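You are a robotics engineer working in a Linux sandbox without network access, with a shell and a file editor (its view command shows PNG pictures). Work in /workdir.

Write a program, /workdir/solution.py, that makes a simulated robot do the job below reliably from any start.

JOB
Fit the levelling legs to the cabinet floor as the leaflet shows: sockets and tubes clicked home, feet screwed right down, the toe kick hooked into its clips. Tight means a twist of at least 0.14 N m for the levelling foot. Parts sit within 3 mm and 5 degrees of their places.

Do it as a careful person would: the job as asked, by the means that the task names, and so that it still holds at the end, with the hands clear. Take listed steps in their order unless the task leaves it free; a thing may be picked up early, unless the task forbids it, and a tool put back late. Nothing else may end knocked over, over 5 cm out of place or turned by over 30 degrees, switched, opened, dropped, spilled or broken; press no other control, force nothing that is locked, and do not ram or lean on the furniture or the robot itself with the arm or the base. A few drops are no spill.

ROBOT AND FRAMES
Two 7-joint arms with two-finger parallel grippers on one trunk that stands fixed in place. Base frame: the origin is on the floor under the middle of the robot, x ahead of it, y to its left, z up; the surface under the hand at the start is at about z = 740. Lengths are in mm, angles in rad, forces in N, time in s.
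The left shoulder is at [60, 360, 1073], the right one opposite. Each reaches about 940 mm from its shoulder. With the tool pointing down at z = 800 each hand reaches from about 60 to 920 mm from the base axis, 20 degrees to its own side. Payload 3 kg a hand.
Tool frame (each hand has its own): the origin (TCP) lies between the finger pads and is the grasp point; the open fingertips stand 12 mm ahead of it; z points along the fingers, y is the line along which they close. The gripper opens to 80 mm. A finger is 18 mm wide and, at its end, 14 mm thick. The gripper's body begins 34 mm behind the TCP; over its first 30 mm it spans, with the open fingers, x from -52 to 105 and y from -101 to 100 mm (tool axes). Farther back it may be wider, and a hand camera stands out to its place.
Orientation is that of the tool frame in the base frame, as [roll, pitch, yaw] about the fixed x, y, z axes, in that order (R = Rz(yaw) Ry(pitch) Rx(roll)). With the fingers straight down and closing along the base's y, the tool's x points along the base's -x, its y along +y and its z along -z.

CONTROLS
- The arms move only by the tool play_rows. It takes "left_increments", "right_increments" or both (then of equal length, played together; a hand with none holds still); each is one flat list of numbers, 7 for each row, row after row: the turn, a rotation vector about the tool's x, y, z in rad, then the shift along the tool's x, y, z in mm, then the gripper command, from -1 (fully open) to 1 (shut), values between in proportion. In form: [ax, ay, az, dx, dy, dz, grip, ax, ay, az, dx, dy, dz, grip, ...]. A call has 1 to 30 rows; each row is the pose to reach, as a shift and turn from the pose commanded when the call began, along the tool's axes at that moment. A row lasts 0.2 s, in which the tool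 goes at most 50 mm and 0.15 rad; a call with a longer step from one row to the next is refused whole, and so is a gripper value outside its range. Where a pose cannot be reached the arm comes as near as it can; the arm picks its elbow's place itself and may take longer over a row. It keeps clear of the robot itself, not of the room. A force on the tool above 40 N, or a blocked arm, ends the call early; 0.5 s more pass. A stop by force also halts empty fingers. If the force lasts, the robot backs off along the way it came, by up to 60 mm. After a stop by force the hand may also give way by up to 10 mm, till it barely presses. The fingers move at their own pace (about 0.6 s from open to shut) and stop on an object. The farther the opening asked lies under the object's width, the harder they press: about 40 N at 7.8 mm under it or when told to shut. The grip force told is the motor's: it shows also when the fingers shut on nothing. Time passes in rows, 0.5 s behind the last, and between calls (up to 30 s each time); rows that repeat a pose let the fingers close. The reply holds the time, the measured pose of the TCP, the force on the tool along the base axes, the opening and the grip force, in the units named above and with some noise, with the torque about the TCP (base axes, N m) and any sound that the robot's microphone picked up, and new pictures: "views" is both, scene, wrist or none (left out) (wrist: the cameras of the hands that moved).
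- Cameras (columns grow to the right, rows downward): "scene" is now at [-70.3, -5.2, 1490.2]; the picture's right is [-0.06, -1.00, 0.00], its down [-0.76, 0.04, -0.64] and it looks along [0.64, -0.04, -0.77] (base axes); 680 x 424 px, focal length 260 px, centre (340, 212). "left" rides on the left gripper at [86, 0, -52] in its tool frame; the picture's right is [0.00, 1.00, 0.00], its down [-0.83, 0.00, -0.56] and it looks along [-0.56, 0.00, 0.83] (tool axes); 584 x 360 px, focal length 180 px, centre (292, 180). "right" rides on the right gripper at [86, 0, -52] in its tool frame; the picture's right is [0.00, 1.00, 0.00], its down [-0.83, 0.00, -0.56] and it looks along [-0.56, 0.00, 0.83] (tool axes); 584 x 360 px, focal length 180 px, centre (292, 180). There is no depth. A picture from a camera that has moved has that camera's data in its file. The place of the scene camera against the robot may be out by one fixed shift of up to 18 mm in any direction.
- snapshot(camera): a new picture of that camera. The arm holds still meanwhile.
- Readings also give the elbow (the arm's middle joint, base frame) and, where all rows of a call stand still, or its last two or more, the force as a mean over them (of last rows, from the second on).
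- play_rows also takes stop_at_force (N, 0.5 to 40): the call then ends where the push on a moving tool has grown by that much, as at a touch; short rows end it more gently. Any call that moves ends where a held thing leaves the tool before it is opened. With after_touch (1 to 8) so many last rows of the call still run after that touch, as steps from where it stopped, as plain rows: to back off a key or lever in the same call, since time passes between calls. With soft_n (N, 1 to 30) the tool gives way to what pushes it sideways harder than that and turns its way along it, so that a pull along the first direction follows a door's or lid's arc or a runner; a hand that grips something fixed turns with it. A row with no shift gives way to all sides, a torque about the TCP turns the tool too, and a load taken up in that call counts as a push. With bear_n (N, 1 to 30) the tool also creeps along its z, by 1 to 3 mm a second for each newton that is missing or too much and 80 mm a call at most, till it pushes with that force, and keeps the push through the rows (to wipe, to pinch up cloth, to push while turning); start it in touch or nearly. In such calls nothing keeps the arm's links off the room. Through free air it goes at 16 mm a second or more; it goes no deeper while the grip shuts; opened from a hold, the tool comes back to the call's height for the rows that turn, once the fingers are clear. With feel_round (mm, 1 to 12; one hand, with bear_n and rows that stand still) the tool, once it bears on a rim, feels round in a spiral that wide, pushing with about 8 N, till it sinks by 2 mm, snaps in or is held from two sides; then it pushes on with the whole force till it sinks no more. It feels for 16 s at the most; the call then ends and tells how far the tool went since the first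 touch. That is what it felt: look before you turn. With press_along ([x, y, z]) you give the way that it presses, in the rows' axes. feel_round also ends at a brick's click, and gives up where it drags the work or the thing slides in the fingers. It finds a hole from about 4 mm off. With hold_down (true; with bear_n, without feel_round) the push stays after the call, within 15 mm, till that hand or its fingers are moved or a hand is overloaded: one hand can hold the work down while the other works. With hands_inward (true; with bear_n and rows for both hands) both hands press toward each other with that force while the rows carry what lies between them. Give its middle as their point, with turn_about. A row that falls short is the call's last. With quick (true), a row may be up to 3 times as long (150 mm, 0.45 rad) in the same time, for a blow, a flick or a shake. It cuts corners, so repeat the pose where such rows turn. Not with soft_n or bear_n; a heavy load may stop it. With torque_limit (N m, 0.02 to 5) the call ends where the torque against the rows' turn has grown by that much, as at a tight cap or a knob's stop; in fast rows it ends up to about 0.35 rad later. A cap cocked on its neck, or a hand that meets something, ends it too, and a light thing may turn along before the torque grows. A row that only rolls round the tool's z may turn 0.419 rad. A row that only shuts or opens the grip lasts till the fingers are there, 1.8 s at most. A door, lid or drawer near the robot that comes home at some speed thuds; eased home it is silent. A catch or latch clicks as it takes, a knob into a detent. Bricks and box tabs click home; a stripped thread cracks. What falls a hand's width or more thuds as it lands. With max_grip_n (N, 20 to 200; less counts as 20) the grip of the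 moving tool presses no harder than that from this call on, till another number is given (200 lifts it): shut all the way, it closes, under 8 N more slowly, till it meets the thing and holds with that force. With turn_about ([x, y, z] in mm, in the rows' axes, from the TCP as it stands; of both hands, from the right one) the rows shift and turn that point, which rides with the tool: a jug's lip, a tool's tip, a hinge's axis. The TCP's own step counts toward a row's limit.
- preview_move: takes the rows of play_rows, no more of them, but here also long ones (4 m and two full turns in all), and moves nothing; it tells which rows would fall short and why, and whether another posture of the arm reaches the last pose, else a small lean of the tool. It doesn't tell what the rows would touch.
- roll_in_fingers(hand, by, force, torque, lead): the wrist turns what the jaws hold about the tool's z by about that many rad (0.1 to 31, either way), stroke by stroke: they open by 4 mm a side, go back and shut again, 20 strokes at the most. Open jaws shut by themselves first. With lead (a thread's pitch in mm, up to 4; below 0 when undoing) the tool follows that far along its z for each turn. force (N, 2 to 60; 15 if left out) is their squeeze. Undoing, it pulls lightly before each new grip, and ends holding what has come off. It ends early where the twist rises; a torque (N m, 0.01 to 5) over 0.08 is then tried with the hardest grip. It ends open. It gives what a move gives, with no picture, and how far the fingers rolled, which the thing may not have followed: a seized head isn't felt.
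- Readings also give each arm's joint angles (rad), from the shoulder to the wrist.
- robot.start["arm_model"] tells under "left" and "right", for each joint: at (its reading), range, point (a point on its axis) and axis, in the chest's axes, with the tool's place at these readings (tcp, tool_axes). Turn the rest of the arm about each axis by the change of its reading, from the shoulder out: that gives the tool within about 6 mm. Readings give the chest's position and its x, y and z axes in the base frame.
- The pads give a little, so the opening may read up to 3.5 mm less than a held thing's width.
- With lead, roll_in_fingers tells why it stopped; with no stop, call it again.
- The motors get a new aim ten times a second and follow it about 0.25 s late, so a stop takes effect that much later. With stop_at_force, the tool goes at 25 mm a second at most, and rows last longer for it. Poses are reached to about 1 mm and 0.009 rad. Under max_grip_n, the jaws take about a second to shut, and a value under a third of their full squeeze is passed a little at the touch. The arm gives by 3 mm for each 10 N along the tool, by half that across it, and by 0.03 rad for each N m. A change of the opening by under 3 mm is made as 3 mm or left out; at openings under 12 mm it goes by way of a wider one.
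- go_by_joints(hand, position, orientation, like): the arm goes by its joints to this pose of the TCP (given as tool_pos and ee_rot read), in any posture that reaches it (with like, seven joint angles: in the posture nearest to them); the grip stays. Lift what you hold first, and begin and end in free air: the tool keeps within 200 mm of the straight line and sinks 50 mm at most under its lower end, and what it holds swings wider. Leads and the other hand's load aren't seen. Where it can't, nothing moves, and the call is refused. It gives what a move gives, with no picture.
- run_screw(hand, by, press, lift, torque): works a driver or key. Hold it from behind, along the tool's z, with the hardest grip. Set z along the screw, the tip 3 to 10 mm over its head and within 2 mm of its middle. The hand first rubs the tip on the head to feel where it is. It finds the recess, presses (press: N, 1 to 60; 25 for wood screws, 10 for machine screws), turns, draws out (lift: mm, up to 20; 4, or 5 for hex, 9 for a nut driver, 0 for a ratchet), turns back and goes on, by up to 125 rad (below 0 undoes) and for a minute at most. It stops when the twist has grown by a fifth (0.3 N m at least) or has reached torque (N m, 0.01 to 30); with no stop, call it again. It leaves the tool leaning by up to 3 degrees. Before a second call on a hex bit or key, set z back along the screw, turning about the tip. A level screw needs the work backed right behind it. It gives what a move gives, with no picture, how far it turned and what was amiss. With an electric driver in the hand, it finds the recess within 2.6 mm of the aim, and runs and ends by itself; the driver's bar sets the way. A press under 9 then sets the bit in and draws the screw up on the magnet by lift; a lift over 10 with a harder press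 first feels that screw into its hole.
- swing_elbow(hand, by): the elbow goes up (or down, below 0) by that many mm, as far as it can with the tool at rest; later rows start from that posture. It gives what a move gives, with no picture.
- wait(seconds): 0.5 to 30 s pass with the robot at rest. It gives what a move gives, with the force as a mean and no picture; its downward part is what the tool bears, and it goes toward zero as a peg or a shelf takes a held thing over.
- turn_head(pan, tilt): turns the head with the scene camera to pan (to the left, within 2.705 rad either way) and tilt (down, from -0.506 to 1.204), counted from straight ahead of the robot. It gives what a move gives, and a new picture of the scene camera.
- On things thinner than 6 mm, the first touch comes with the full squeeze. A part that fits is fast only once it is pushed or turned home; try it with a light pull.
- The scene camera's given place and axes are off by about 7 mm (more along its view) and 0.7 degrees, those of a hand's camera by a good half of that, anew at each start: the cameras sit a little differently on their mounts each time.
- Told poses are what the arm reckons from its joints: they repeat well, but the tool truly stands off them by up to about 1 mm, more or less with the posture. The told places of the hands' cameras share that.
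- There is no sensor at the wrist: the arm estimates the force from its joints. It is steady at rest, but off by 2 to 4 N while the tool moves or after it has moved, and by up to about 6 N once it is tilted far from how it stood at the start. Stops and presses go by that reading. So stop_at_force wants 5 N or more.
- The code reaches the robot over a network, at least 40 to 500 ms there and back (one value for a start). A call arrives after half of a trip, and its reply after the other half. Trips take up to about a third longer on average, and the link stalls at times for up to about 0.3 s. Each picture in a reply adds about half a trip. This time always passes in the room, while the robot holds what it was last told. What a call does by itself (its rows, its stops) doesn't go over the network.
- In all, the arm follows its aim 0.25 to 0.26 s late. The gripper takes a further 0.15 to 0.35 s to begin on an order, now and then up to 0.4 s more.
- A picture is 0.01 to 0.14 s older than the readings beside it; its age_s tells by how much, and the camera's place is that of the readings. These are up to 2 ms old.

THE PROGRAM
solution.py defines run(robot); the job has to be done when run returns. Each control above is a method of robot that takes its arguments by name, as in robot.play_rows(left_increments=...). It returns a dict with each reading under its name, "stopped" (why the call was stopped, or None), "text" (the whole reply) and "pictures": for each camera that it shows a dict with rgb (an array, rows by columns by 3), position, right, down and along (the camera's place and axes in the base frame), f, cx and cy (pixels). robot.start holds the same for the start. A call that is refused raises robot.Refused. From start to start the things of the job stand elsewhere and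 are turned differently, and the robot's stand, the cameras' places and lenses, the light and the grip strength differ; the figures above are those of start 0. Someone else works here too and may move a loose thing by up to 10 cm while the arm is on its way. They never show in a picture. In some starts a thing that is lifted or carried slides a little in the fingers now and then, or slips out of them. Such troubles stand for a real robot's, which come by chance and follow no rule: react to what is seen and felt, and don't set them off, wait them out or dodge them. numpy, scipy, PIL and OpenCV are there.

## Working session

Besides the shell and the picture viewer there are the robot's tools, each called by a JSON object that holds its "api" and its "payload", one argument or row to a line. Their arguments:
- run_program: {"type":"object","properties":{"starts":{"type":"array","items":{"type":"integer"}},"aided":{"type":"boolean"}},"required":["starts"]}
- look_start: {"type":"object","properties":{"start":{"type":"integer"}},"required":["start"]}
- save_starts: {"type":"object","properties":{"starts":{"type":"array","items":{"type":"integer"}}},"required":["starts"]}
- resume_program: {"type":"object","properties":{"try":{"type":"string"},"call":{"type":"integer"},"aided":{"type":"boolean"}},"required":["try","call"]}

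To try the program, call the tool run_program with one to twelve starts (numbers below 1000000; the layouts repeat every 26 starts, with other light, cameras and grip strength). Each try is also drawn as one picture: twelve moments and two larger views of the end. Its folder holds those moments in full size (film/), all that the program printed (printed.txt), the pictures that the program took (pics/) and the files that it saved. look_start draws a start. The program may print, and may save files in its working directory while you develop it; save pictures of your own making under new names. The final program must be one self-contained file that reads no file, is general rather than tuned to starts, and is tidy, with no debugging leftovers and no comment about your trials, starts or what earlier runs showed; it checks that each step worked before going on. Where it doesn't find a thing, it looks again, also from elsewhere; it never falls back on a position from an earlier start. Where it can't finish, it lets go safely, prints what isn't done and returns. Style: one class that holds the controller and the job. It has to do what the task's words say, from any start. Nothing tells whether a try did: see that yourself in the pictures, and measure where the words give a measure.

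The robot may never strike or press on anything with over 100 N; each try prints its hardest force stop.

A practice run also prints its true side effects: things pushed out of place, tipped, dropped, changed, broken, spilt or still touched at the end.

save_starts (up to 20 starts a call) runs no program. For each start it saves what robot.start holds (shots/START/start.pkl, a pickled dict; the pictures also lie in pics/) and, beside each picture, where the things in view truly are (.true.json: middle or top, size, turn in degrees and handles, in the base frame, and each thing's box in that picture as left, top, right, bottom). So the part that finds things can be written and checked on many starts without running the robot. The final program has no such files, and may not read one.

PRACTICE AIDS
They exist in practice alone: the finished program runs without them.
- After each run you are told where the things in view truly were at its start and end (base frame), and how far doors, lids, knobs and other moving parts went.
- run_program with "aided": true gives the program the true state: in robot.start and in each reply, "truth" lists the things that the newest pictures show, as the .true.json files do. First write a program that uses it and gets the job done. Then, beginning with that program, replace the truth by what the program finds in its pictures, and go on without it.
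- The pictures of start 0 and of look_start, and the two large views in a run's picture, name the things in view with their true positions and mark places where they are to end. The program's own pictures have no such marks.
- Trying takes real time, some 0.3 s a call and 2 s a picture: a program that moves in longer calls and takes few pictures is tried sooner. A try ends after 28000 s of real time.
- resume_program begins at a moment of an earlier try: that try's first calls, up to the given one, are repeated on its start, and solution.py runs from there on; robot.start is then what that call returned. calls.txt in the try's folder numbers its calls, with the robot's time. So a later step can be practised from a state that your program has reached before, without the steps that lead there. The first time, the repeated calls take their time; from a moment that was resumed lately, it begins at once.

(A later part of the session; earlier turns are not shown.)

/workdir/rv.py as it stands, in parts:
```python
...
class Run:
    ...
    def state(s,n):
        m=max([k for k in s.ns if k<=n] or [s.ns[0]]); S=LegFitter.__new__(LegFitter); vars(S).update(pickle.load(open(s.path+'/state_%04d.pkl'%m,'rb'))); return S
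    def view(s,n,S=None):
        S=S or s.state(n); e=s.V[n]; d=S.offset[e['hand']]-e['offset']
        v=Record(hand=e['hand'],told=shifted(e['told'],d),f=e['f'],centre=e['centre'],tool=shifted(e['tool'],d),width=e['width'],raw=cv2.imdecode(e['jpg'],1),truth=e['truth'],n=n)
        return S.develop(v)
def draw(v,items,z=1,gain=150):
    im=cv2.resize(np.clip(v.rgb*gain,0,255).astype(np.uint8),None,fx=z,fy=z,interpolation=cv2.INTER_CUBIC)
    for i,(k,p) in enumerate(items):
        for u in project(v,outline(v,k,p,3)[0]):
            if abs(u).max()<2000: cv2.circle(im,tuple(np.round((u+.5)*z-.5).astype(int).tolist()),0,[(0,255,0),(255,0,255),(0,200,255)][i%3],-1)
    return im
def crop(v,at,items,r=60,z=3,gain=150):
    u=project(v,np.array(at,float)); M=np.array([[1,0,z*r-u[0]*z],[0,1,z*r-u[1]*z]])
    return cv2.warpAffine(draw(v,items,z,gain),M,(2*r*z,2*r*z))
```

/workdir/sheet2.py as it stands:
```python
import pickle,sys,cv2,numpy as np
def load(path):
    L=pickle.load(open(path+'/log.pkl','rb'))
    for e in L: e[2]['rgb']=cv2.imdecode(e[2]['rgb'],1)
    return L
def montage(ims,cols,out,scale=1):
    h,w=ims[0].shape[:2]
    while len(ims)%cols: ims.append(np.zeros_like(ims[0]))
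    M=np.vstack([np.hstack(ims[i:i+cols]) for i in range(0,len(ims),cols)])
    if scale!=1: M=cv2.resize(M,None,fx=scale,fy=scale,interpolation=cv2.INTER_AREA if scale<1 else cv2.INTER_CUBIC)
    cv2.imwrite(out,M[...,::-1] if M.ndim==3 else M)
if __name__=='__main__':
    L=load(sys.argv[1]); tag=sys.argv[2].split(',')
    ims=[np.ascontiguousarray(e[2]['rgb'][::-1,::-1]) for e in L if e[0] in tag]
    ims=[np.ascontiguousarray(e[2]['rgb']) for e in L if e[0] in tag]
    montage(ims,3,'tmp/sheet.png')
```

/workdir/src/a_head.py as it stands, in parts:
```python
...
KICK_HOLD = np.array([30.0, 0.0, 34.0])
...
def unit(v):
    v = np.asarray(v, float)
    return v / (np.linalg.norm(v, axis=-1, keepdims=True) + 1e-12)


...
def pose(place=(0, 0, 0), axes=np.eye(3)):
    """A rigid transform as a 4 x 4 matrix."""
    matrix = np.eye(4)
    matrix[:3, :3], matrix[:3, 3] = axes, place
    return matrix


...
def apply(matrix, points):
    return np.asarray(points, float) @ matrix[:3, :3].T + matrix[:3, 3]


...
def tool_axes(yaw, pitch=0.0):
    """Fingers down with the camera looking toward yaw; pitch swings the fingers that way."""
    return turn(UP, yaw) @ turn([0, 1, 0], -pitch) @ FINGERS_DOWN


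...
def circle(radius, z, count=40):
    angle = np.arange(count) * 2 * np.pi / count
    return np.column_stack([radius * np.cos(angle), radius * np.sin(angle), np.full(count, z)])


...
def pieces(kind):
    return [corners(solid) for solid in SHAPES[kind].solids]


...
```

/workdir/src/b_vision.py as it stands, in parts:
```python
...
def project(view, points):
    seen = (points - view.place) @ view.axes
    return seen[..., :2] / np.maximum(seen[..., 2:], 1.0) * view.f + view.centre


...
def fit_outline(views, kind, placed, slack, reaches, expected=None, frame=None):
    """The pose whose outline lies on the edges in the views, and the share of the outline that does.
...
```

View /workdir/runs/013_start25/film.png

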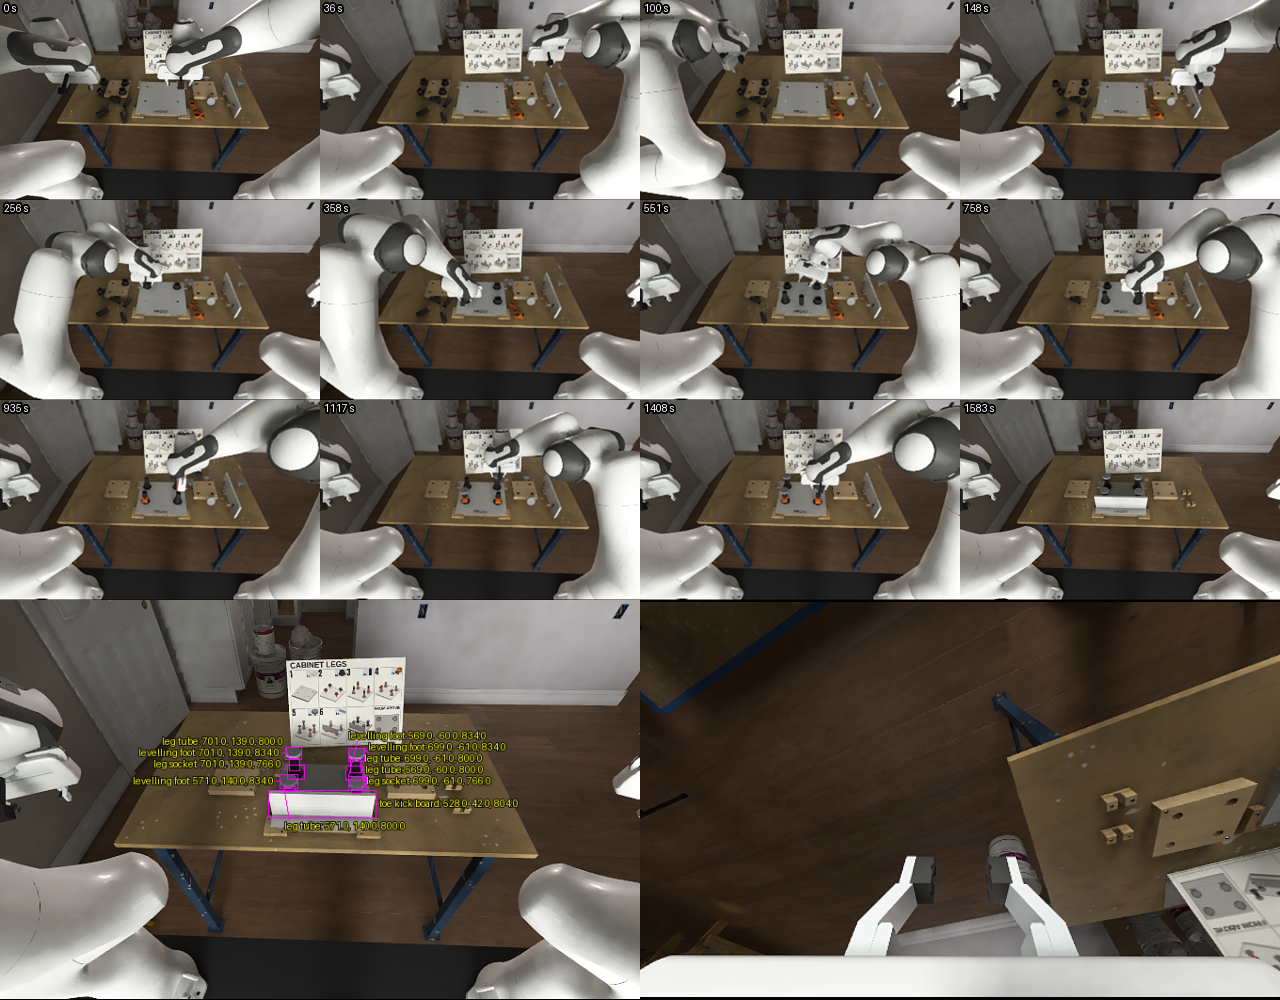

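```bash
cd /workdir && awk '$1>=624 && $1<=641' runs/013_start1/trace.txt | grep -v '^  ' | cut -c1-200; awk '$1>=894' runs/013_start1/trace.txt | grep -v '^  ' | cut -c1-200; awk '$1>=598' runs/013_start25/trace.txt | grep -v '^  ' | cut -c1-200; awk '$1>=479 && $1<=488' runs/013_start25/trace.txt | grep -v '^  ' | cut -c1-420; cat > q2.py <<'EOF'
exec(open('rv.py').read())
ims=[]
for path,ns in (('runs/013_start1',[630,632,894]),('runs/013_start25',[598])):
  R=Run(path)
  for n in ns:
    S=R.state(n); v=R.view(n,S); e=R.V[n]
    w=e.get('found',np.linalg.inv(pose(KICK_HOLD*[-1,1,1],tool_axes(0))))
    im=draw(v,[('kick',v.tool@w)],1,130); ims.append(im)
    print(n,fit_outline([v],'kick',v.tool@w,[1e-3]*6,(2,))[1])
montage(ims,2,'tmp/a.png',1.3)
EOF
python3 q2.py
```

```text
624 1416s play_rows r  2x[ 2.1  0.5 22.4  0. ] -> [695.8, -435.4, 847.3] F[0.6, 1.8, -1.0] w39.5 
625 1418s play_rows r {'stop_at_force': 9} 4x[ 0.  -0.3 21.9  0. ] -> [696.1, -434.9, 825.3] F[-1.1, 0.4, -0.3] w39.5 
626 1420s play_rows r  5x[0. 0. 0. 1.] -> [696.2, -435.2, 825.3] F[-1.0, -2.6, -0.4] w11.9 
627 1421s play_rows r  4x[ -0.1  -0.3 -25.    1. ] -> [696.2, -435.0, 849.7] F[-0.6, 0.2, -2.5] w11.9 
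628 1423s play_rows r  5x[  -0.2   -1.5 -111.     1. ] -> [696.4, -434.7, 961.4] F[0.9, -0.5, -4.4] w11.9 
629 1427s go_by_joints r   -> [459.7, -40.2, 960.8] F[0.8, -0.6, -2.9] w11.9 
631 1431s go_by_joints r   -> [693.0, -434.5, 960.6] F[0.4, 0.7, -3.0] w11.9 
633 1433s play_rows r  7x[  0.2  -0.3 127.4   1. ] -> [694.5, -435.5, 842.6] F[-7.2, 2.2, 17.4] w11.9 
634 1434s play_rows r  1x[-1.1 -0.6  9.4  1. ] -> [694.7, -434.6, 842.2] F[-9.4, 2.0, 31.4] w11.9 
635 1435s play_rows r  1x[-1.4  0.2  9.   1. ] -> [696.0, -435.7, 842.0] F[-0.8, 0.0, 2.4] w11.9 ['stopped in row 1 (right hand): the force on the tool passed its limit at 40 N (the readings are from 
636 1436s play_rows r  5x[   2.2    1.5 -121.1    1. ] -> [696.2, -436.3, 961.7] F[0.3, 0.3, -2.3] w11.9 
637 1442s play_rows r {'stop_at_force': 6} 30x[ -3.7  -2.2 206.3   1. ] -> [696.0, -436.2, 842.0] F[1.5, 0.2, -1.5] w11.9 ["stopped in row 19 (right hand): the force on the tool changed by as much as 
638 1444s play_rows r  5x[0.  0.  0.  0.3] -> [696.1, -436.1, 842.0] F[0.6, 0.9, 0.4] w28.0 
639 1446s play_rows r  4x[  0.    0.  -45.    0.3] -> [695.5, -435.7, 886.4] F[0.8, 1.1, -1.0] w27.6 
640 1446s play_rows r  1x[ 0.1  0.1 -6.4  0.3] -> [695.1, -435.7, 893.2] F[1.8, -0.4, -2.2] w27.6 
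641 1448s play_rows r  5x[ 0.  0.  0. -1.] -> [695.1, -435.6, 893.2] F[1.7, -0.3, -2.0] w79.4 
895 1800s go_by_joints r   -> [569.6, -40.1, 960.2] F[0.4, 0.9, -3.0] w11.9 
896 1802s play_rows r  3x[-0.4  7.8 55.6  1. ] -> [561.5, -39.8, 905.7] F[-0.2, 0.7, -1.7] w11.9 
897 1802s play_rows r  1x[ 0.  -0.5  1.1  1. ] -> [562.2, -39.2, 904.0] F[0.5, 1.1, 0.8] w11.9 
898 1804s play_rows r  3x[-0.9  0.4 44.4  1. ] -> [561.9, -39.5, 859.3] F[-0.3, -0.3, -1.2] w11.9 
899 1804s play_rows r  1x[ 0.5 -8.  -0.3  1. ] -> [570.2, -40.4, 860.2] F[0.1, 0.6, -2.9] w11.9 
900 1807s play_rows r {'bear_n': 8} 10x[0. 0. 0. 1.] -> [570.4, -40.3, 841.0] F[-0.2, -0.9, 4.2] w11.9 
901 1810s play_rows r {'bear_n': 8} 10x[0. 0. 0. 1.] -> [570.4, -40.3, 841.0] F[-0.7, -2.6, 6.5] w11.9 
902 1812s play_rows r {'bear_n': 16} 8x[0. 0. 0. 1.] -> [570.7, -40.2, 840.9] F[-3.6, -4.3, 14.8] w11.9 
903 1813s play_rows r  2x[ 0.1  0.  -5.3  1. ] -> [570.6, -40.2, 840.9] F[-1.4, -1.4, 4.5] w11.9 
904 1814s play_rows r  1x[ 0.   0.  -1.6  1. ] -> [569.7, -40.2, 841.0] F[1.5, 0.1, 0.4] w11.9 
905 1815s play_rows r  5x[0.  0.  0.  0.3] -> [569.7, -40.1, 840.0] F[0.1, 0.6, -0.5] w28.0 
906 1817s play_rows r  4x[ -0.    0.  -45.    0.3] -> [570.2, -38.8, 885.4] F[0.7, 0.6, -0.8] w28.0 
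907 1818s play_rows r  1x[ 0.2  0.  -7.3  0.3] -> [570.1, -39.1, 893.0] F[0.0, 0.4, 0.3] w28.0 
908 1820s go_by_joints r   -> [449.7, -330.1, 977.7] F[-0.5, 0.5, -0.6] w28.0 
909 1822s go_by_joints r   -> [329.5, -620.0, 1010.7] F[1.3, 1.0, 0.1] w28.0 
599 1558s go_by_joints r   -> [522.0, 11.5, 959.7] F[0.8, 1.0, -3.6] w11.8 
600 1560s play_rows r  3x[ 0.6  8.  54.9  1. ] -> [513.9, 10.3, 904.8] F[-0.4, 2.0, -0.6] w11.8 
601 1562s play_rows r  3x[-0.8 -0.2 45.   1. ] -> [514.1, 11.5, 860.5] F[1.5, -0.9, -0.8] w11.8 
602 1563s play_rows r  1x[ 0.3 -8.   0.7  1. ] -> [522.0, 10.9, 858.9] F[-0.5, 1.9, -2.1] w11.8 
603 1566s play_rows r {'bear_n': 8} 10x[0. 0. 0. 1.] -> [522.3, 10.9, 838.3] F[0.1, 0.6, 2.3] w11.8 
604 1568s play_rows r {'bear_n': 8} 10x[0. 0. 0. 1.] -> [522.4, 10.9, 838.3] F[-0.7, -0.3, 5.8] w11.8 
605 1571s play_rows r {'bear_n': 16} 8x[0. 0. 0. 1.] -> [522.6, 10.9, 838.3] F[-3.3, -2.8, 13.9] w11.8 
606 1572s play_rows r  2x[ 0. -0. -5.  1.] -> [522.5, 10.9, 838.3] F[-0.6, -0.6, 3.6] w11.8 
607 1575s play_rows r  5x[0.  0.  0.  0.3] -> [522.4, 10.6, 838.3] F[-0.1, -0.8, 0.3] w27.8 
608 1577s play_rows r  4x[  0.    0.  -45.    0.3] -> [522.1, 10.4, 882.3] F[-2.4, 0.5, -1.9] w27.8 
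609 1578s play_rows r  1x[ -0.   -0.  -10.    0.3] -> [521.7, 10.3, 891.8] F[-0.7, 1.2, -1.8] w27.8 
610 1580s go_by_joints r   -> [424.9, -305.5, 976.1] F[0.9, 1.1, 0.6] w27.8 
611 1583s go_by_joints r   -> [329.8, -620.2, 1010.4] F[0.2, 1.6, -1.7] w27.8 
479 982s play_rows r  3x[-0.2 -0.2 54.2  1. ] -> [569.6, 139.8, 880.2] F[0.8, -0.8, 0.6] w47.7 
480 983s play_rows r  1x[0.8 0.6 0.4 1. ] -> [568.4, 140.9, 878.8] F[-0.6, -0.8, -0.2] w47.7 
481 984s play_rows r  1x[-0.4 -0.5 -1.   1. ] -> [568.7, 139.9, 880.4] F[0.2, -0.2, -1.3] w47.7 
482 987s play_rows r {'bear_n': 8} 10x[0. 0. 0. 1.] -> [569.4, 139.5, 858.9] F[0.4, -3.8, 6.1] w47.7 
483 988s play_rows r  1x[-0.  -0.  -2.2  1. ] -> [569.4, 139.5, 858.9] F[1.6, -2.6, 2.6] w47.7 
484 991s play_rows r  5x[ 0.   0.   0.  -0.6] -> [569.0, 140.5, 858.2] F[2.0, 0.9, -0.8] w62.7 
485 992s play_rows r  1x[-0.  -0.1  3.4 -0.6] -> [569.3, 140.6, 854.8] F[-1.2, -0.2, 0.0] w62.7 
486 1059s roll_in_fingers r {'by': 22, 'torque': 0.22}  -> [568.8, 139.0, 848.7] F[-0.1, 1.5, -0.6] w73.0 ['fingers rolled: 16.93', 'strokes: 6']
487 1086s roll_in_fingers r {'by': 22, 'torque': 0.22}  -> [569.5, 139.0, 848.5] F[-0.6, 0.4, 0.3] w72.6 ['fingers rolled: 1.536', 'strokes: 3', 'stopped: the twist at the wrist rose to the torque asked for']
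488 1088s play_rows r  4x[  0.   0. -45.  -1.] -> [568.8, 138.9, 894.0] F[0.3, 2.1, -0.8] w79.5 
630 0.027586206896551724
632 0.5886524822695035
894 0.381294964028777
598 0.6333333333333333
```

View /workdir/tmp/a.png

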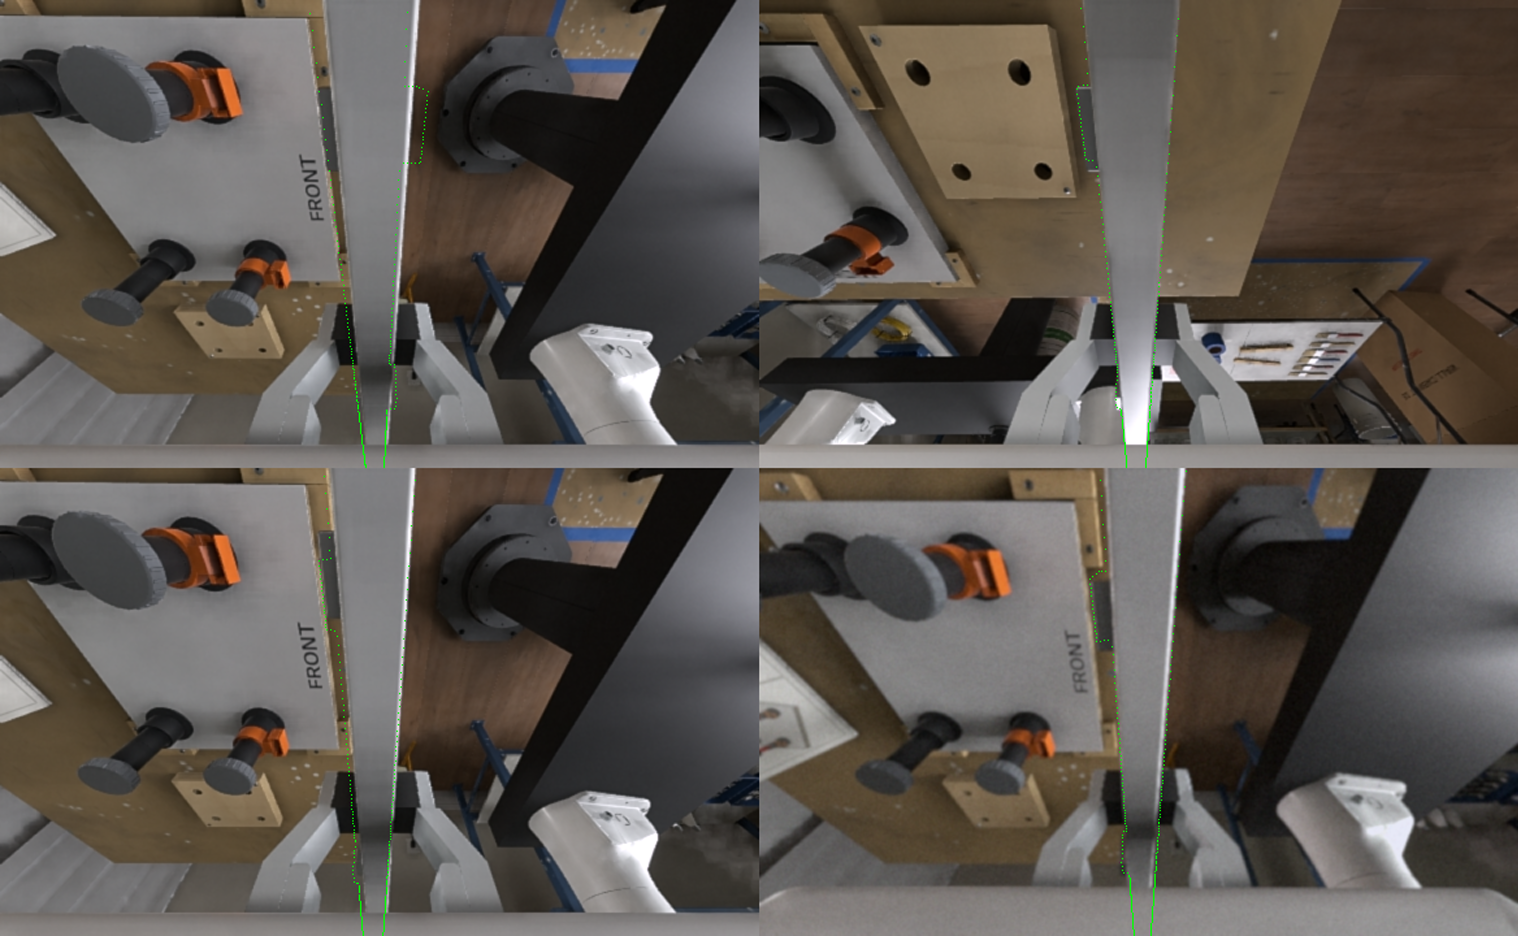

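```bash
cd /workdir && cat > q3.py <<'EOF'
exec(open('rv.py').read())
ims=[]
for path in ('runs/013_start25','runs/013_start1'):
  R=Run(path); S=R.state(300); K=S.kick.pose; print(K[:3,3])
  C=[]
  for n,e in R.V.items():
    if n>590: break
    for sx in (-100,100):
      h=apply(K,[sx,11,0]); r=e['told'][:3,3]-h; d=np.linalg.norm(r); look=-unit(r)@e['told'][:3,2]
      if r[1]>0.45*d and look>0.62: C.append((d/(unit(r)[1]),n,sx))
  for _,n,sx in sorted(C)[:4]:
    v=R.view(n); print(n,sx,(v.place-apply(K,[sx,11,0])).round())
    a=crop(v,apply(K,[sx,11,0]),[],r=26,z=8,gain=200)
    u0=project(v,apply(K,[sx,11,0]))
    for p in pieces('kick')[1 if sx<0 else 2]:
        u=(project(v,apply(K,p))-u0+26)*8+3.5; cv2.circle(a,tuple(int(x) for x in u),2,(0,255,0),-1)
    ims.append(a)
montage(ims,4,'tmp/a.png')
EOF
python3 q3.py
```

```text
[ 614.46 -383.96  790.42]
20 100 [-60. 224. 193.]
77 100 [-88. 248. 193.]
18 -100 [-48. 223. 218.]
79 -100 [-75. 248. 218.]
[ 663.33 -434.98  790.08]
456 -100 [-51. 157.  47.]
454 -100 [-50. 157. 139.]
513 100 [  1. 130. 152.]
432 -100 [ 72. 143. 153.]
```

View /workdir/tmp/a.png

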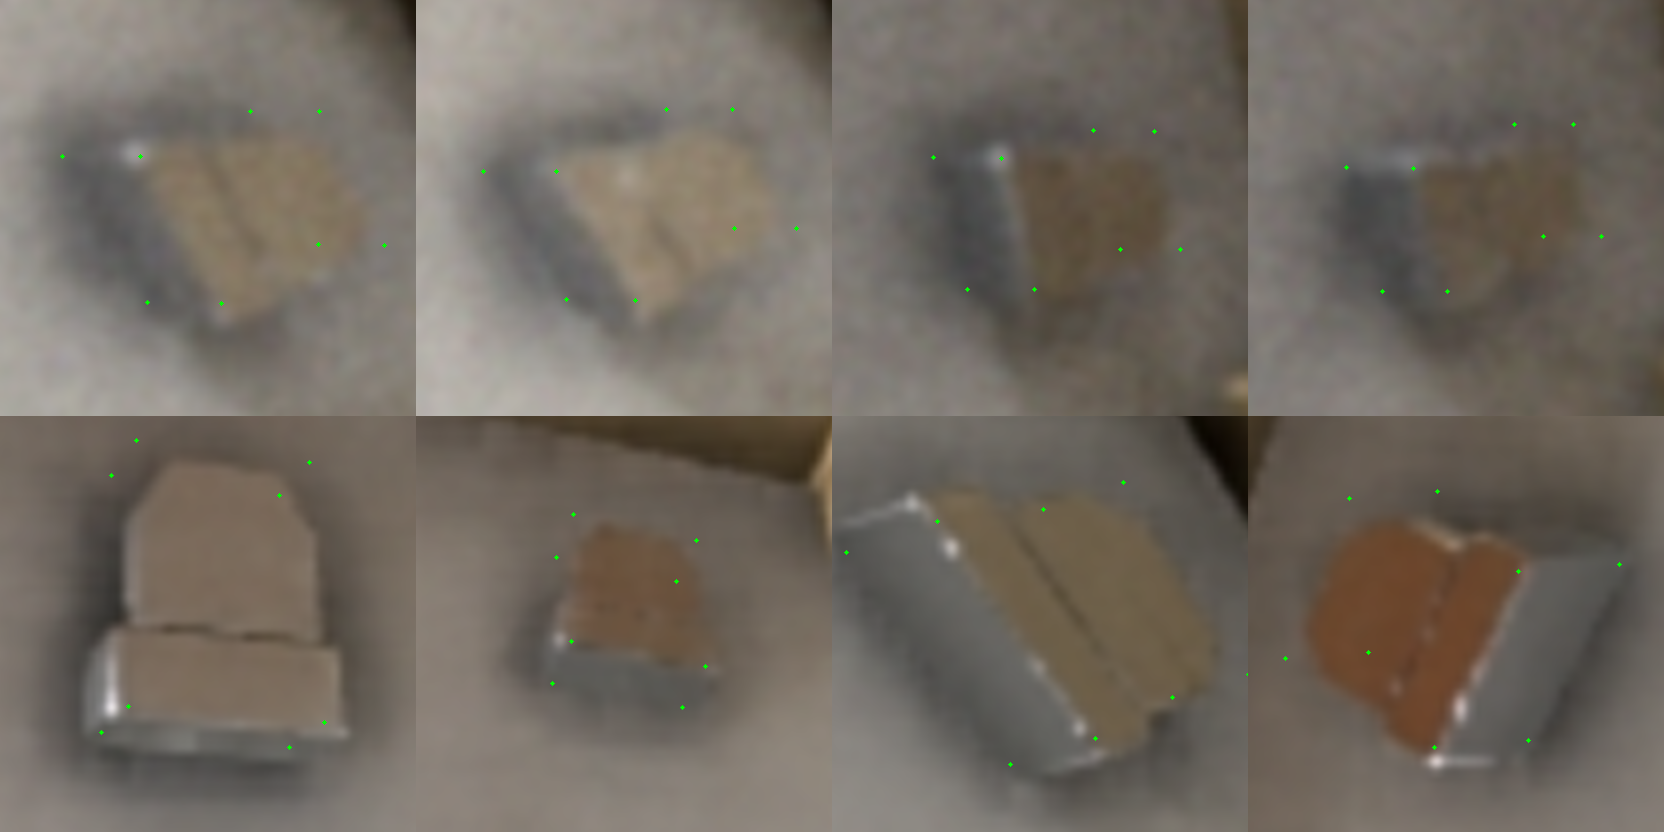

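```bash
cd /workdir && ls && wc -l src/*.py hook.py && cat build.sh && cat src/a_head.py
```

```text
__pycache__
base.py
build.sh
cal0.py
d1.py
e1.py
e2.py
e3.py
e4.py
e5.py
e6.py
e7.py
hook.py
kin.py
lay.py
lay2.py
p1.py
p2.py
p3.py
p4.py
p5.py
pics
q1.py
q2.py
q3.py
rect.py
runs
rv.py
sheet.py
sheet2.py
shots
solution.py
src
src_v1
start0
tmp
v0.py
v1.py
v2.py
v3.py
v4.py
v5.py
v6.py
v7.py
v8.py
v9.py
vt.py
  302 src/a_head.py
  271 src/b_vision.py
  225 src/c_motion.py
  255 src/d_see.py
  462 src/e_job.py
   94 hook.py
 1609 total
#!/bin/bash
# build.sh [final | dev [state.pkl]]
cd /workdir
cat src/a_head.py src/b_vision.py src/c_motion.py src/d_see.py src/e_job.py > solution.py
if [ "$1" = dev ]; then
  cat hook.py >> solution.py
  if [ -n "$2" ]; then python3 -c "
import sys,base64,zlib,re
p=sys.argv[1]; print('RESUME = (%d, %r)'%(int(re.search(r'state_(\d+)',p).group(1)),base64.b64encode(zlib.compress(open(p,'rb').read())).decode()))" $2 >> solution.py; fi
fi
python3 -m py_compile solution.py && wc -l solution.py
"""Fit the levelling legs and the toe kick to a cabinet floor, in the order of the leaflet.

The hand cameras are calibrated on the floor panel, the parts are found by fitting their
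outlines, and every grasp is planned against a model of the bench. Lengths are in mm.
"""
from contextlib import suppress
from functools import cache
from itertools import product
from types import SimpleNamespace as Record

import cv2
import numpy as np
from scipy.optimize import least_squares
from scipy.spatial.transform import Rotation

HANDS = ('left', 'right')
SIDE = {'left': 1, 'right': -1}
OTHER = {'left': 'right', 'right': 'left'}
UP = np.array([0.0, 0.0, 1.0])
FINGERS_DOWN = np.diag([-1.0, 1.0, -1.0])
CAMERA_AT = np.array([86.0, 0.0, -52.0])
CAMERA_LOOKS = np.array([-0.563, 0.0, 0.826])

BENCH_Z = 740.0
PANEL_HALF = np.array([140.0, 150.0])
PANEL_THICKNESS = 18.0
CLEAR_Z = 880.0
BACK_OFF = 45.0
LOOK_RISE = 60.0
PICK_COST = 20.0
TIGHT = 0.22
MOST_SURVEYS = 14
HOLES = np.array([[90.0, -100, 0], [90, 100, 0], [-40, -100, 0], [-40, 100, 0]])
HOLE_RADIUS = 7.2
KICK_SEAT = np.array([-87.5, 0.0, 0.0])
KICK_HOLD = np.array([30.0, 0.0, 34.0])
POCKET = np.array([33.0, 0.0, 3.0])
NEEDED = {'socket': 4, 'tube': 4, 'clip': 2, 'foot': 4}


class Lost(Exception):
    """A part is not where it was thought to be; the arguments are views of the place."""


class Unfinished(Exception):
    """The job cannot be carried on."""


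def rod(radius, low, high, x=0.0):
    """An upright cylinder as a solid: middle, half sizes and radius."""
    return [x, 0, (low + high) / 2, 0, 0, (high - low) / 2, radius]


def slab(xs, ys, zs):
    """A box as a solid: middle, half sizes and radius."""
    spans = np.array([xs, ys, zs], float)
    return [*spans.mean(1), *np.ptp(spans, axis=1) / 2, 0]


# A part's z points up once it is fitted, and a clip's x points to its pocket. Rests are the tilts
# in degrees at which a part lies still, each with the number of picks it then takes to fit it.
# Holds are rods that the fingers may close on, at certain heights and turns. Entry, rest and home
# are heights of the part over the panel: as it meets its seat, slid in lightly, and finished.
SHAPES = {
    'socket': Record(tone='black', solids=[rod(7, -20.5, -7.5), rod(29, -7.5, -4.5), rod(21.25, -4.5, 20.5)],
                     rests={0: 1, 30: 2, 107: 3, 180: 4},
                     holds=[(rod(21.25, -1.5, 20.5), (11, 14, 17), [0]), (rod(7, -20.5, -7.5), (-22,), [0])],
                     entry=20.5, rest=9.0, home=7.5),
    'tube': Record(tone='black', solids=[rod(15, -36, 36)],
                   rests={0: 1, 90: 2, 180: 3},
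                   holds=[(rod(15, -36, 36), (24, 12, 0, -12, -24), [0])],
                   entry=64.0, rest=44.0, home=42.0),
    'clip': Record(tone='orange', solids=[rod(19.7, -9, 9), slab((15, 26), (-9.5, 9.5), (-9, 9)),
                                          slab((25.5, 40.3), (-16, 16), (-9, 9))],
                   rests={0: 1},
                   holds=[(rod(30, -9, 9, 10.3), (6, 10), [90, 270]),
                          (rod(19.7, -9, 9), (6, 10), [0, 15, 30, 150, 165, 180, 195, 210, 330, 345])],
                   entry=87.0, rest=37.0, home=37.0),
    'foot': Record(tone='grey', solids=[rod(8, -20, 2), rod(13, 2, 7), rod(24.25, 7, 20)],
                   rests={0: 1, 59: 2, 90: 3, 180: 4},
                   holds=[(rod(24.25, 7, 20), (10, 14, 18), [0]), (rod(8, -20, 2), (-13,), [0])],
                   entry=98.0, rest=84.0, home=76.0),
    'kick': Record(tone='plain', solids=[slab((-150, 150), (-6, 6), (-46, 46)),
                                         slab((-110, -90), (6, 16), (-16, 9)), slab((90, 110), (6, 16), (-16, 9))],
                   entry=62.0, rest=46.0, home=46.0),
    'panel': Record(tone='plain', solids=[slab((-140, 140), (-150, 150), (-18, 0))]),
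    'rack': Record(tone='wood', solids=[slab((-75, 75), (-75, 75), (-1, 0))],
                   bulk=[slab((-75, 75), (-75, 75), (-30, 0))]),
    'leaflet': Record(tone='white', solids=[slab((0, 320), (-211, 211), (-1, 0))],
                      bulk=[slab((-4, 330), (-215, 215), (-160, 3))]),
    'jig': Record(solids=[slab(sorted((80 * x, 157 * x)), sorted((90 * y, 167 * y)), (-18, -3))
                          for x in (-1, 1) for y in (-1, 1)]),
    'holder': Record(solids=[slab((x - 11, x + 11), (-26, 26), (-52, -28)) for x in (-50, 50)]),
}


# ---------------------------------------------------------------------------- geometry

def unit(v):
    v = np.asarray(v, float)
    return v / (np.linalg.norm(v, axis=-1, keepdims=True) + 1e-12)


def turn(axis, angle):
    return Rotation.from_rotvec(np.asarray(axis, float) * angle).as_matrix()


def rotvec(matrix):
    return Rotation.from_matrix(matrix).as_rotvec()


def pose(place=(0, 0, 0), axes=np.eye(3)):
    """A rigid transform as a 4 x 4 matrix."""
    matrix = np.eye(4)
    matrix[:3, :3], matrix[:3, 3] = axes, place
    return matrix


SPINS = np.array([pose(axes=turn(UP, spin)) for spin in np.arange(24) * np.pi / 12])


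def apply(matrix, points):
    return np.asarray(points, float) @ matrix[:3, :3].T + matrix[:3, 3]


def carried(matrices, points):
    """The same points under each of several transforms."""
    return points @ matrices[:, :3, :3].transpose(0, 2, 1) + matrices[:, None, :3, 3]


def shifted(matrix, by):
    moved = matrix.copy()
    moved[..., :3, 3] += by
    return moved


def apart(first, second):
    """The distance between two poses, and the angle between their z axes in degrees."""
    return np.linalg.norm(first[:3, 3] - second[:3, 3]), tilt(np.linalg.inv(first) @ second)


def heading(vector):
    return np.arctan2(vector[1], vector[0])


def tilt(matrix):
    """The angle of the z axis from upright, in degrees."""
    return np.degrees(np.arccos(np.clip(matrix[..., 2, 2], -1, 1)))


def tool_axes(yaw, pitch=0.0):
    """Fingers down with the camera looking toward yaw; pitch swings the fingers that way."""
    return turn(UP, yaw) @ turn([0, 1, 0], -pitch) @ FINGERS_DOWN


def looking_at(target, distance, yaw=0.0, pitch=0.0):
    """The tool pose that puts a target in the middle of the hand's picture."""
    axes = tool_axes(yaw, pitch)
    return pose(target - axes @ (CAMERA_AT + distance * CAMERA_LOOKS), axes)


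def circle(radius, z, count=40):
    angle = np.arange(count) * 2 * np.pi / count
    return np.column_stack([radius * np.cos(angle), radius * np.sin(angle), np.full(count, z)])


def grid(*spans):
    return np.stack(np.meshgrid(*spans, indexing='ij'), -1).reshape(-1, len(spans)).astype(float)


def corners(solid):
    """Points whose convex hull is the solid."""
    if solid[6]:
        return np.vstack([circle(solid[6], -solid[5]), circle(solid[6], solid[5])]) + solid[:3]
    return grid([-1, 1], [-1, 1], [-1, 1]) * solid[3:6] + solid[:3]


@cache
def pieces(kind):
    return [corners(solid) for solid in SHAPES[kind].solids]


@cache
def bulk(kind):
    """The solids that a hand must keep out of."""
    return np.array(getattr(SHAPES[kind], 'bulk', SHAPES[kind].solids))


def distance(solids, points):
    """The signed distance of points from the nearest of some solids."""
    gaps = np.full(points.shape[:-1], np.inf)
    for solid in solids:
        x, y, z = np.moveaxis(abs(points - solid[:3]) - solid[3:6], -1, 0)
        flat = np.hypot(np.maximum(x, 0), np.maximum(y, 0)) + np.minimum(np.maximum(x, y), 0) - solid[6]
        gaps = np.minimum(gaps, np.hypot(np.maximum(flat, 0), np.maximum(z, 0)) + np.minimum(np.maximum(flat, z), 0))
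    return gaps


def levelled(placed):
    """The same pose of a round part, turned about its axis till its y is level."""
    axis = placed[:3, 2]
    across = unit(np.cross(UP, axis)) if abs(axis[2]) < 0.9999 else unit(np.cross(axis, [1, 0, 0]))
    return pose(placed[:3, 3], np.column_stack([np.cross(across, axis), across, axis]))


def spun(placed):
    """The poses that a round part may as well be said to have."""
    return levelled(placed) @ SPINS


def resting(kind, degrees, yaw, place):
    """The pose of a part that lies on a place with its top tilted toward yaw."""
    axes = turn(UP, yaw) @ turn([0, 1, 0], np.radians(degrees))
    return pose(place - UP * (np.vstack(pieces(kind)) @ axes[2]).min(), axes)


def taper(low, high):
    """The corners of a tapering block between two rectangles (z, x span, y span)."""
    return np.vstack([grid(xs, ys, [z]) for z, xs, ys in (low, high)])


def finger_blocks(opening):
    """The fingers as convex blocks in the tool's frame."""
    face = opening / 2
    tip = taper((12, (-9, 9), (face, face + 14)), (-8, (-9, 9), (face, face + 15)))
    shank = taper((-8, (-9, 9), (face + 2, face + 15)), (-34, (-12, 12), (face + 6, face + 31)))
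    return [block * [1, side, 1] for block in (tip, shank) for side in (1, -1)]


BODY_BLOCKS = [
    taper((-34, (-21, 21), (-100, 100)), (-100, (-32, 32), (-102, 102))),
    taper((-42, (-53, -30), (-17, 17)), (-85, (-53, -30), (-17, 17))),
    taper((-44, (88, 99), (-22, 22)), (-86, (72, 116), (-22, 22))),
    taper((-64, (26, 76), (-15, 15)), (-100, (30, 90), (-15, 15))),
    taper((-100, (-44, 44), (-44, 44)), (-200, (-46, 46), (-46, 46))),
]


def skin(block, spacing):
    """Points over the surface of a block of eight corners."""
    cube = block.reshape(2, 2, 2, 3)
    lengths = [np.linalg.norm(np.diff(cube, axis=k), axis=-1).max() for k in range(3)]
    shares = grid(*[np.linspace(0, 1, int(np.ceil(length / spacing)) + 1) for length in lengths])
    shares = shares[((shares == 0) | (shares == 1)).any(1)]
    return np.einsum('ni,nj,nk,ijkl->nl', *[np.column_stack([1 - s, s]) for s in shares.T], cube)


@cache
def skin_of(kind):
    """Points over a thing in its own frame."""
    return np.vstack([piece if len(piece) > 8 else skin(piece, 15) for piece in pieces(kind)])


@cache
def hand_points(opening):
    """Points over the hand in the tool's frame."""
    spacings = [7] * 4 + [15, 17, 15, 17, 30]
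    return np.vstack([skin(block, step) for block, step in zip(finger_blocks(opening) + BODY_BLOCKS, spacings)])


def rests_for(kind, tool, width):
    """The ways to leave a part that is held so, the best first."""
    points, found = apply(tool, hand_points(width + 6)), []
    for (rest, picks), side in product(SHAPES[kind].rests.items(), (1, -1)):
        lying = resting(kind, side * rest, 0, np.zeros(3))
        lean = 180 - tilt(lying @ tool)
        if lean < 66 and apply(lying, points)[:, 2].min() > 4 and (side > 0 or rest % 180):
            found.append(Record(pose=lying, picks=picks, cost=PICK_COST * picks + (lean / 40) ** 2))
    return sorted(found, key=lambda rest: rest.cost)


@cache
def grips(kind):
    """The ways to hold a part: the tool in its frame, the rests it can be left in, and the picks still to come."""
    found = []
    holds = [(np.array(solid), *way) for solid, heights, spins in SHAPES[kind].holds for way in product(heights, spins)]
    for (solid, height, spin), slant, back in product(holds, range(-170, 181, 10), (0, 4, 7)):
        axes = tool_axes(np.radians(spin), np.radians(slant))
        tool, width = pose([solid[0], 0, height] - back * axes[:, 2], axes), 2 * solid[6]
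        line = apply(np.linalg.inv(tool), solid[:3] + np.outer(np.arange(0.5 - solid[5], solid[5]), UP))
        contact = ((abs(line[:, 0]) < 8) & (abs(line[:, 2] - 2) < 9)).sum()
        rubs = distance(bulk(kind), apply(tool, hand_points(width + 6))).min() < 1.2
        rests = [] if contact < 9 or rubs or (back and slant % 180 == 0) else rests_for(kind, tool, width)
        if rests:
            found.append(Record(tool=tool, width=width, rests=rests, cost=max(0, 16 - contact) / 4 + 100 / width,
                                picks=0 if slant == 0 and height >= 10 else rests[0].picks, rough=False))
    return found


def rough_grips(kind, placed):
    """Pinches of any sort on a part as it lies, for one that is too hemmed in for a proper grip."""
    inside = grid(*[np.arange(-42, 43, 3)] * 3)
    inside, found = inside[distance(bulk(kind), inside) < 0], []
    places = apply(placed, inside.mean(0)) + grid([-12, 0, 12], [-12, 0, 12], [6, 13])
    for place, yaw, pitch in product(places, np.arange(24) * np.pi / 12, np.radians(range(-40, 41, 10))):
        tool = np.linalg.inv(placed) @ pose(place, tool_axes(yaw, pitch))
        x, y, z = apply(np.linalg.inv(tool), inside).T
        swept, padded = y[(abs(x) < 11) & (z < 14)], y[(abs(x) < 7) & (abs(z - 1) < 8)]
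        if len(padded) > 90 and np.ptp(swept) - np.ptp(padded) < 4 and np.ptp(swept) < 60:
            tool, width = tool @ pose([0, (swept.min() + swept.max()) / 2, 0]), 4.0 * round(np.ptp(swept) / 4 + 1)
            found.append(Record(tool=tool, width=width, cost=300 / len(padded) + abs(x.mean()) / 4, rough=True))
    return found
```

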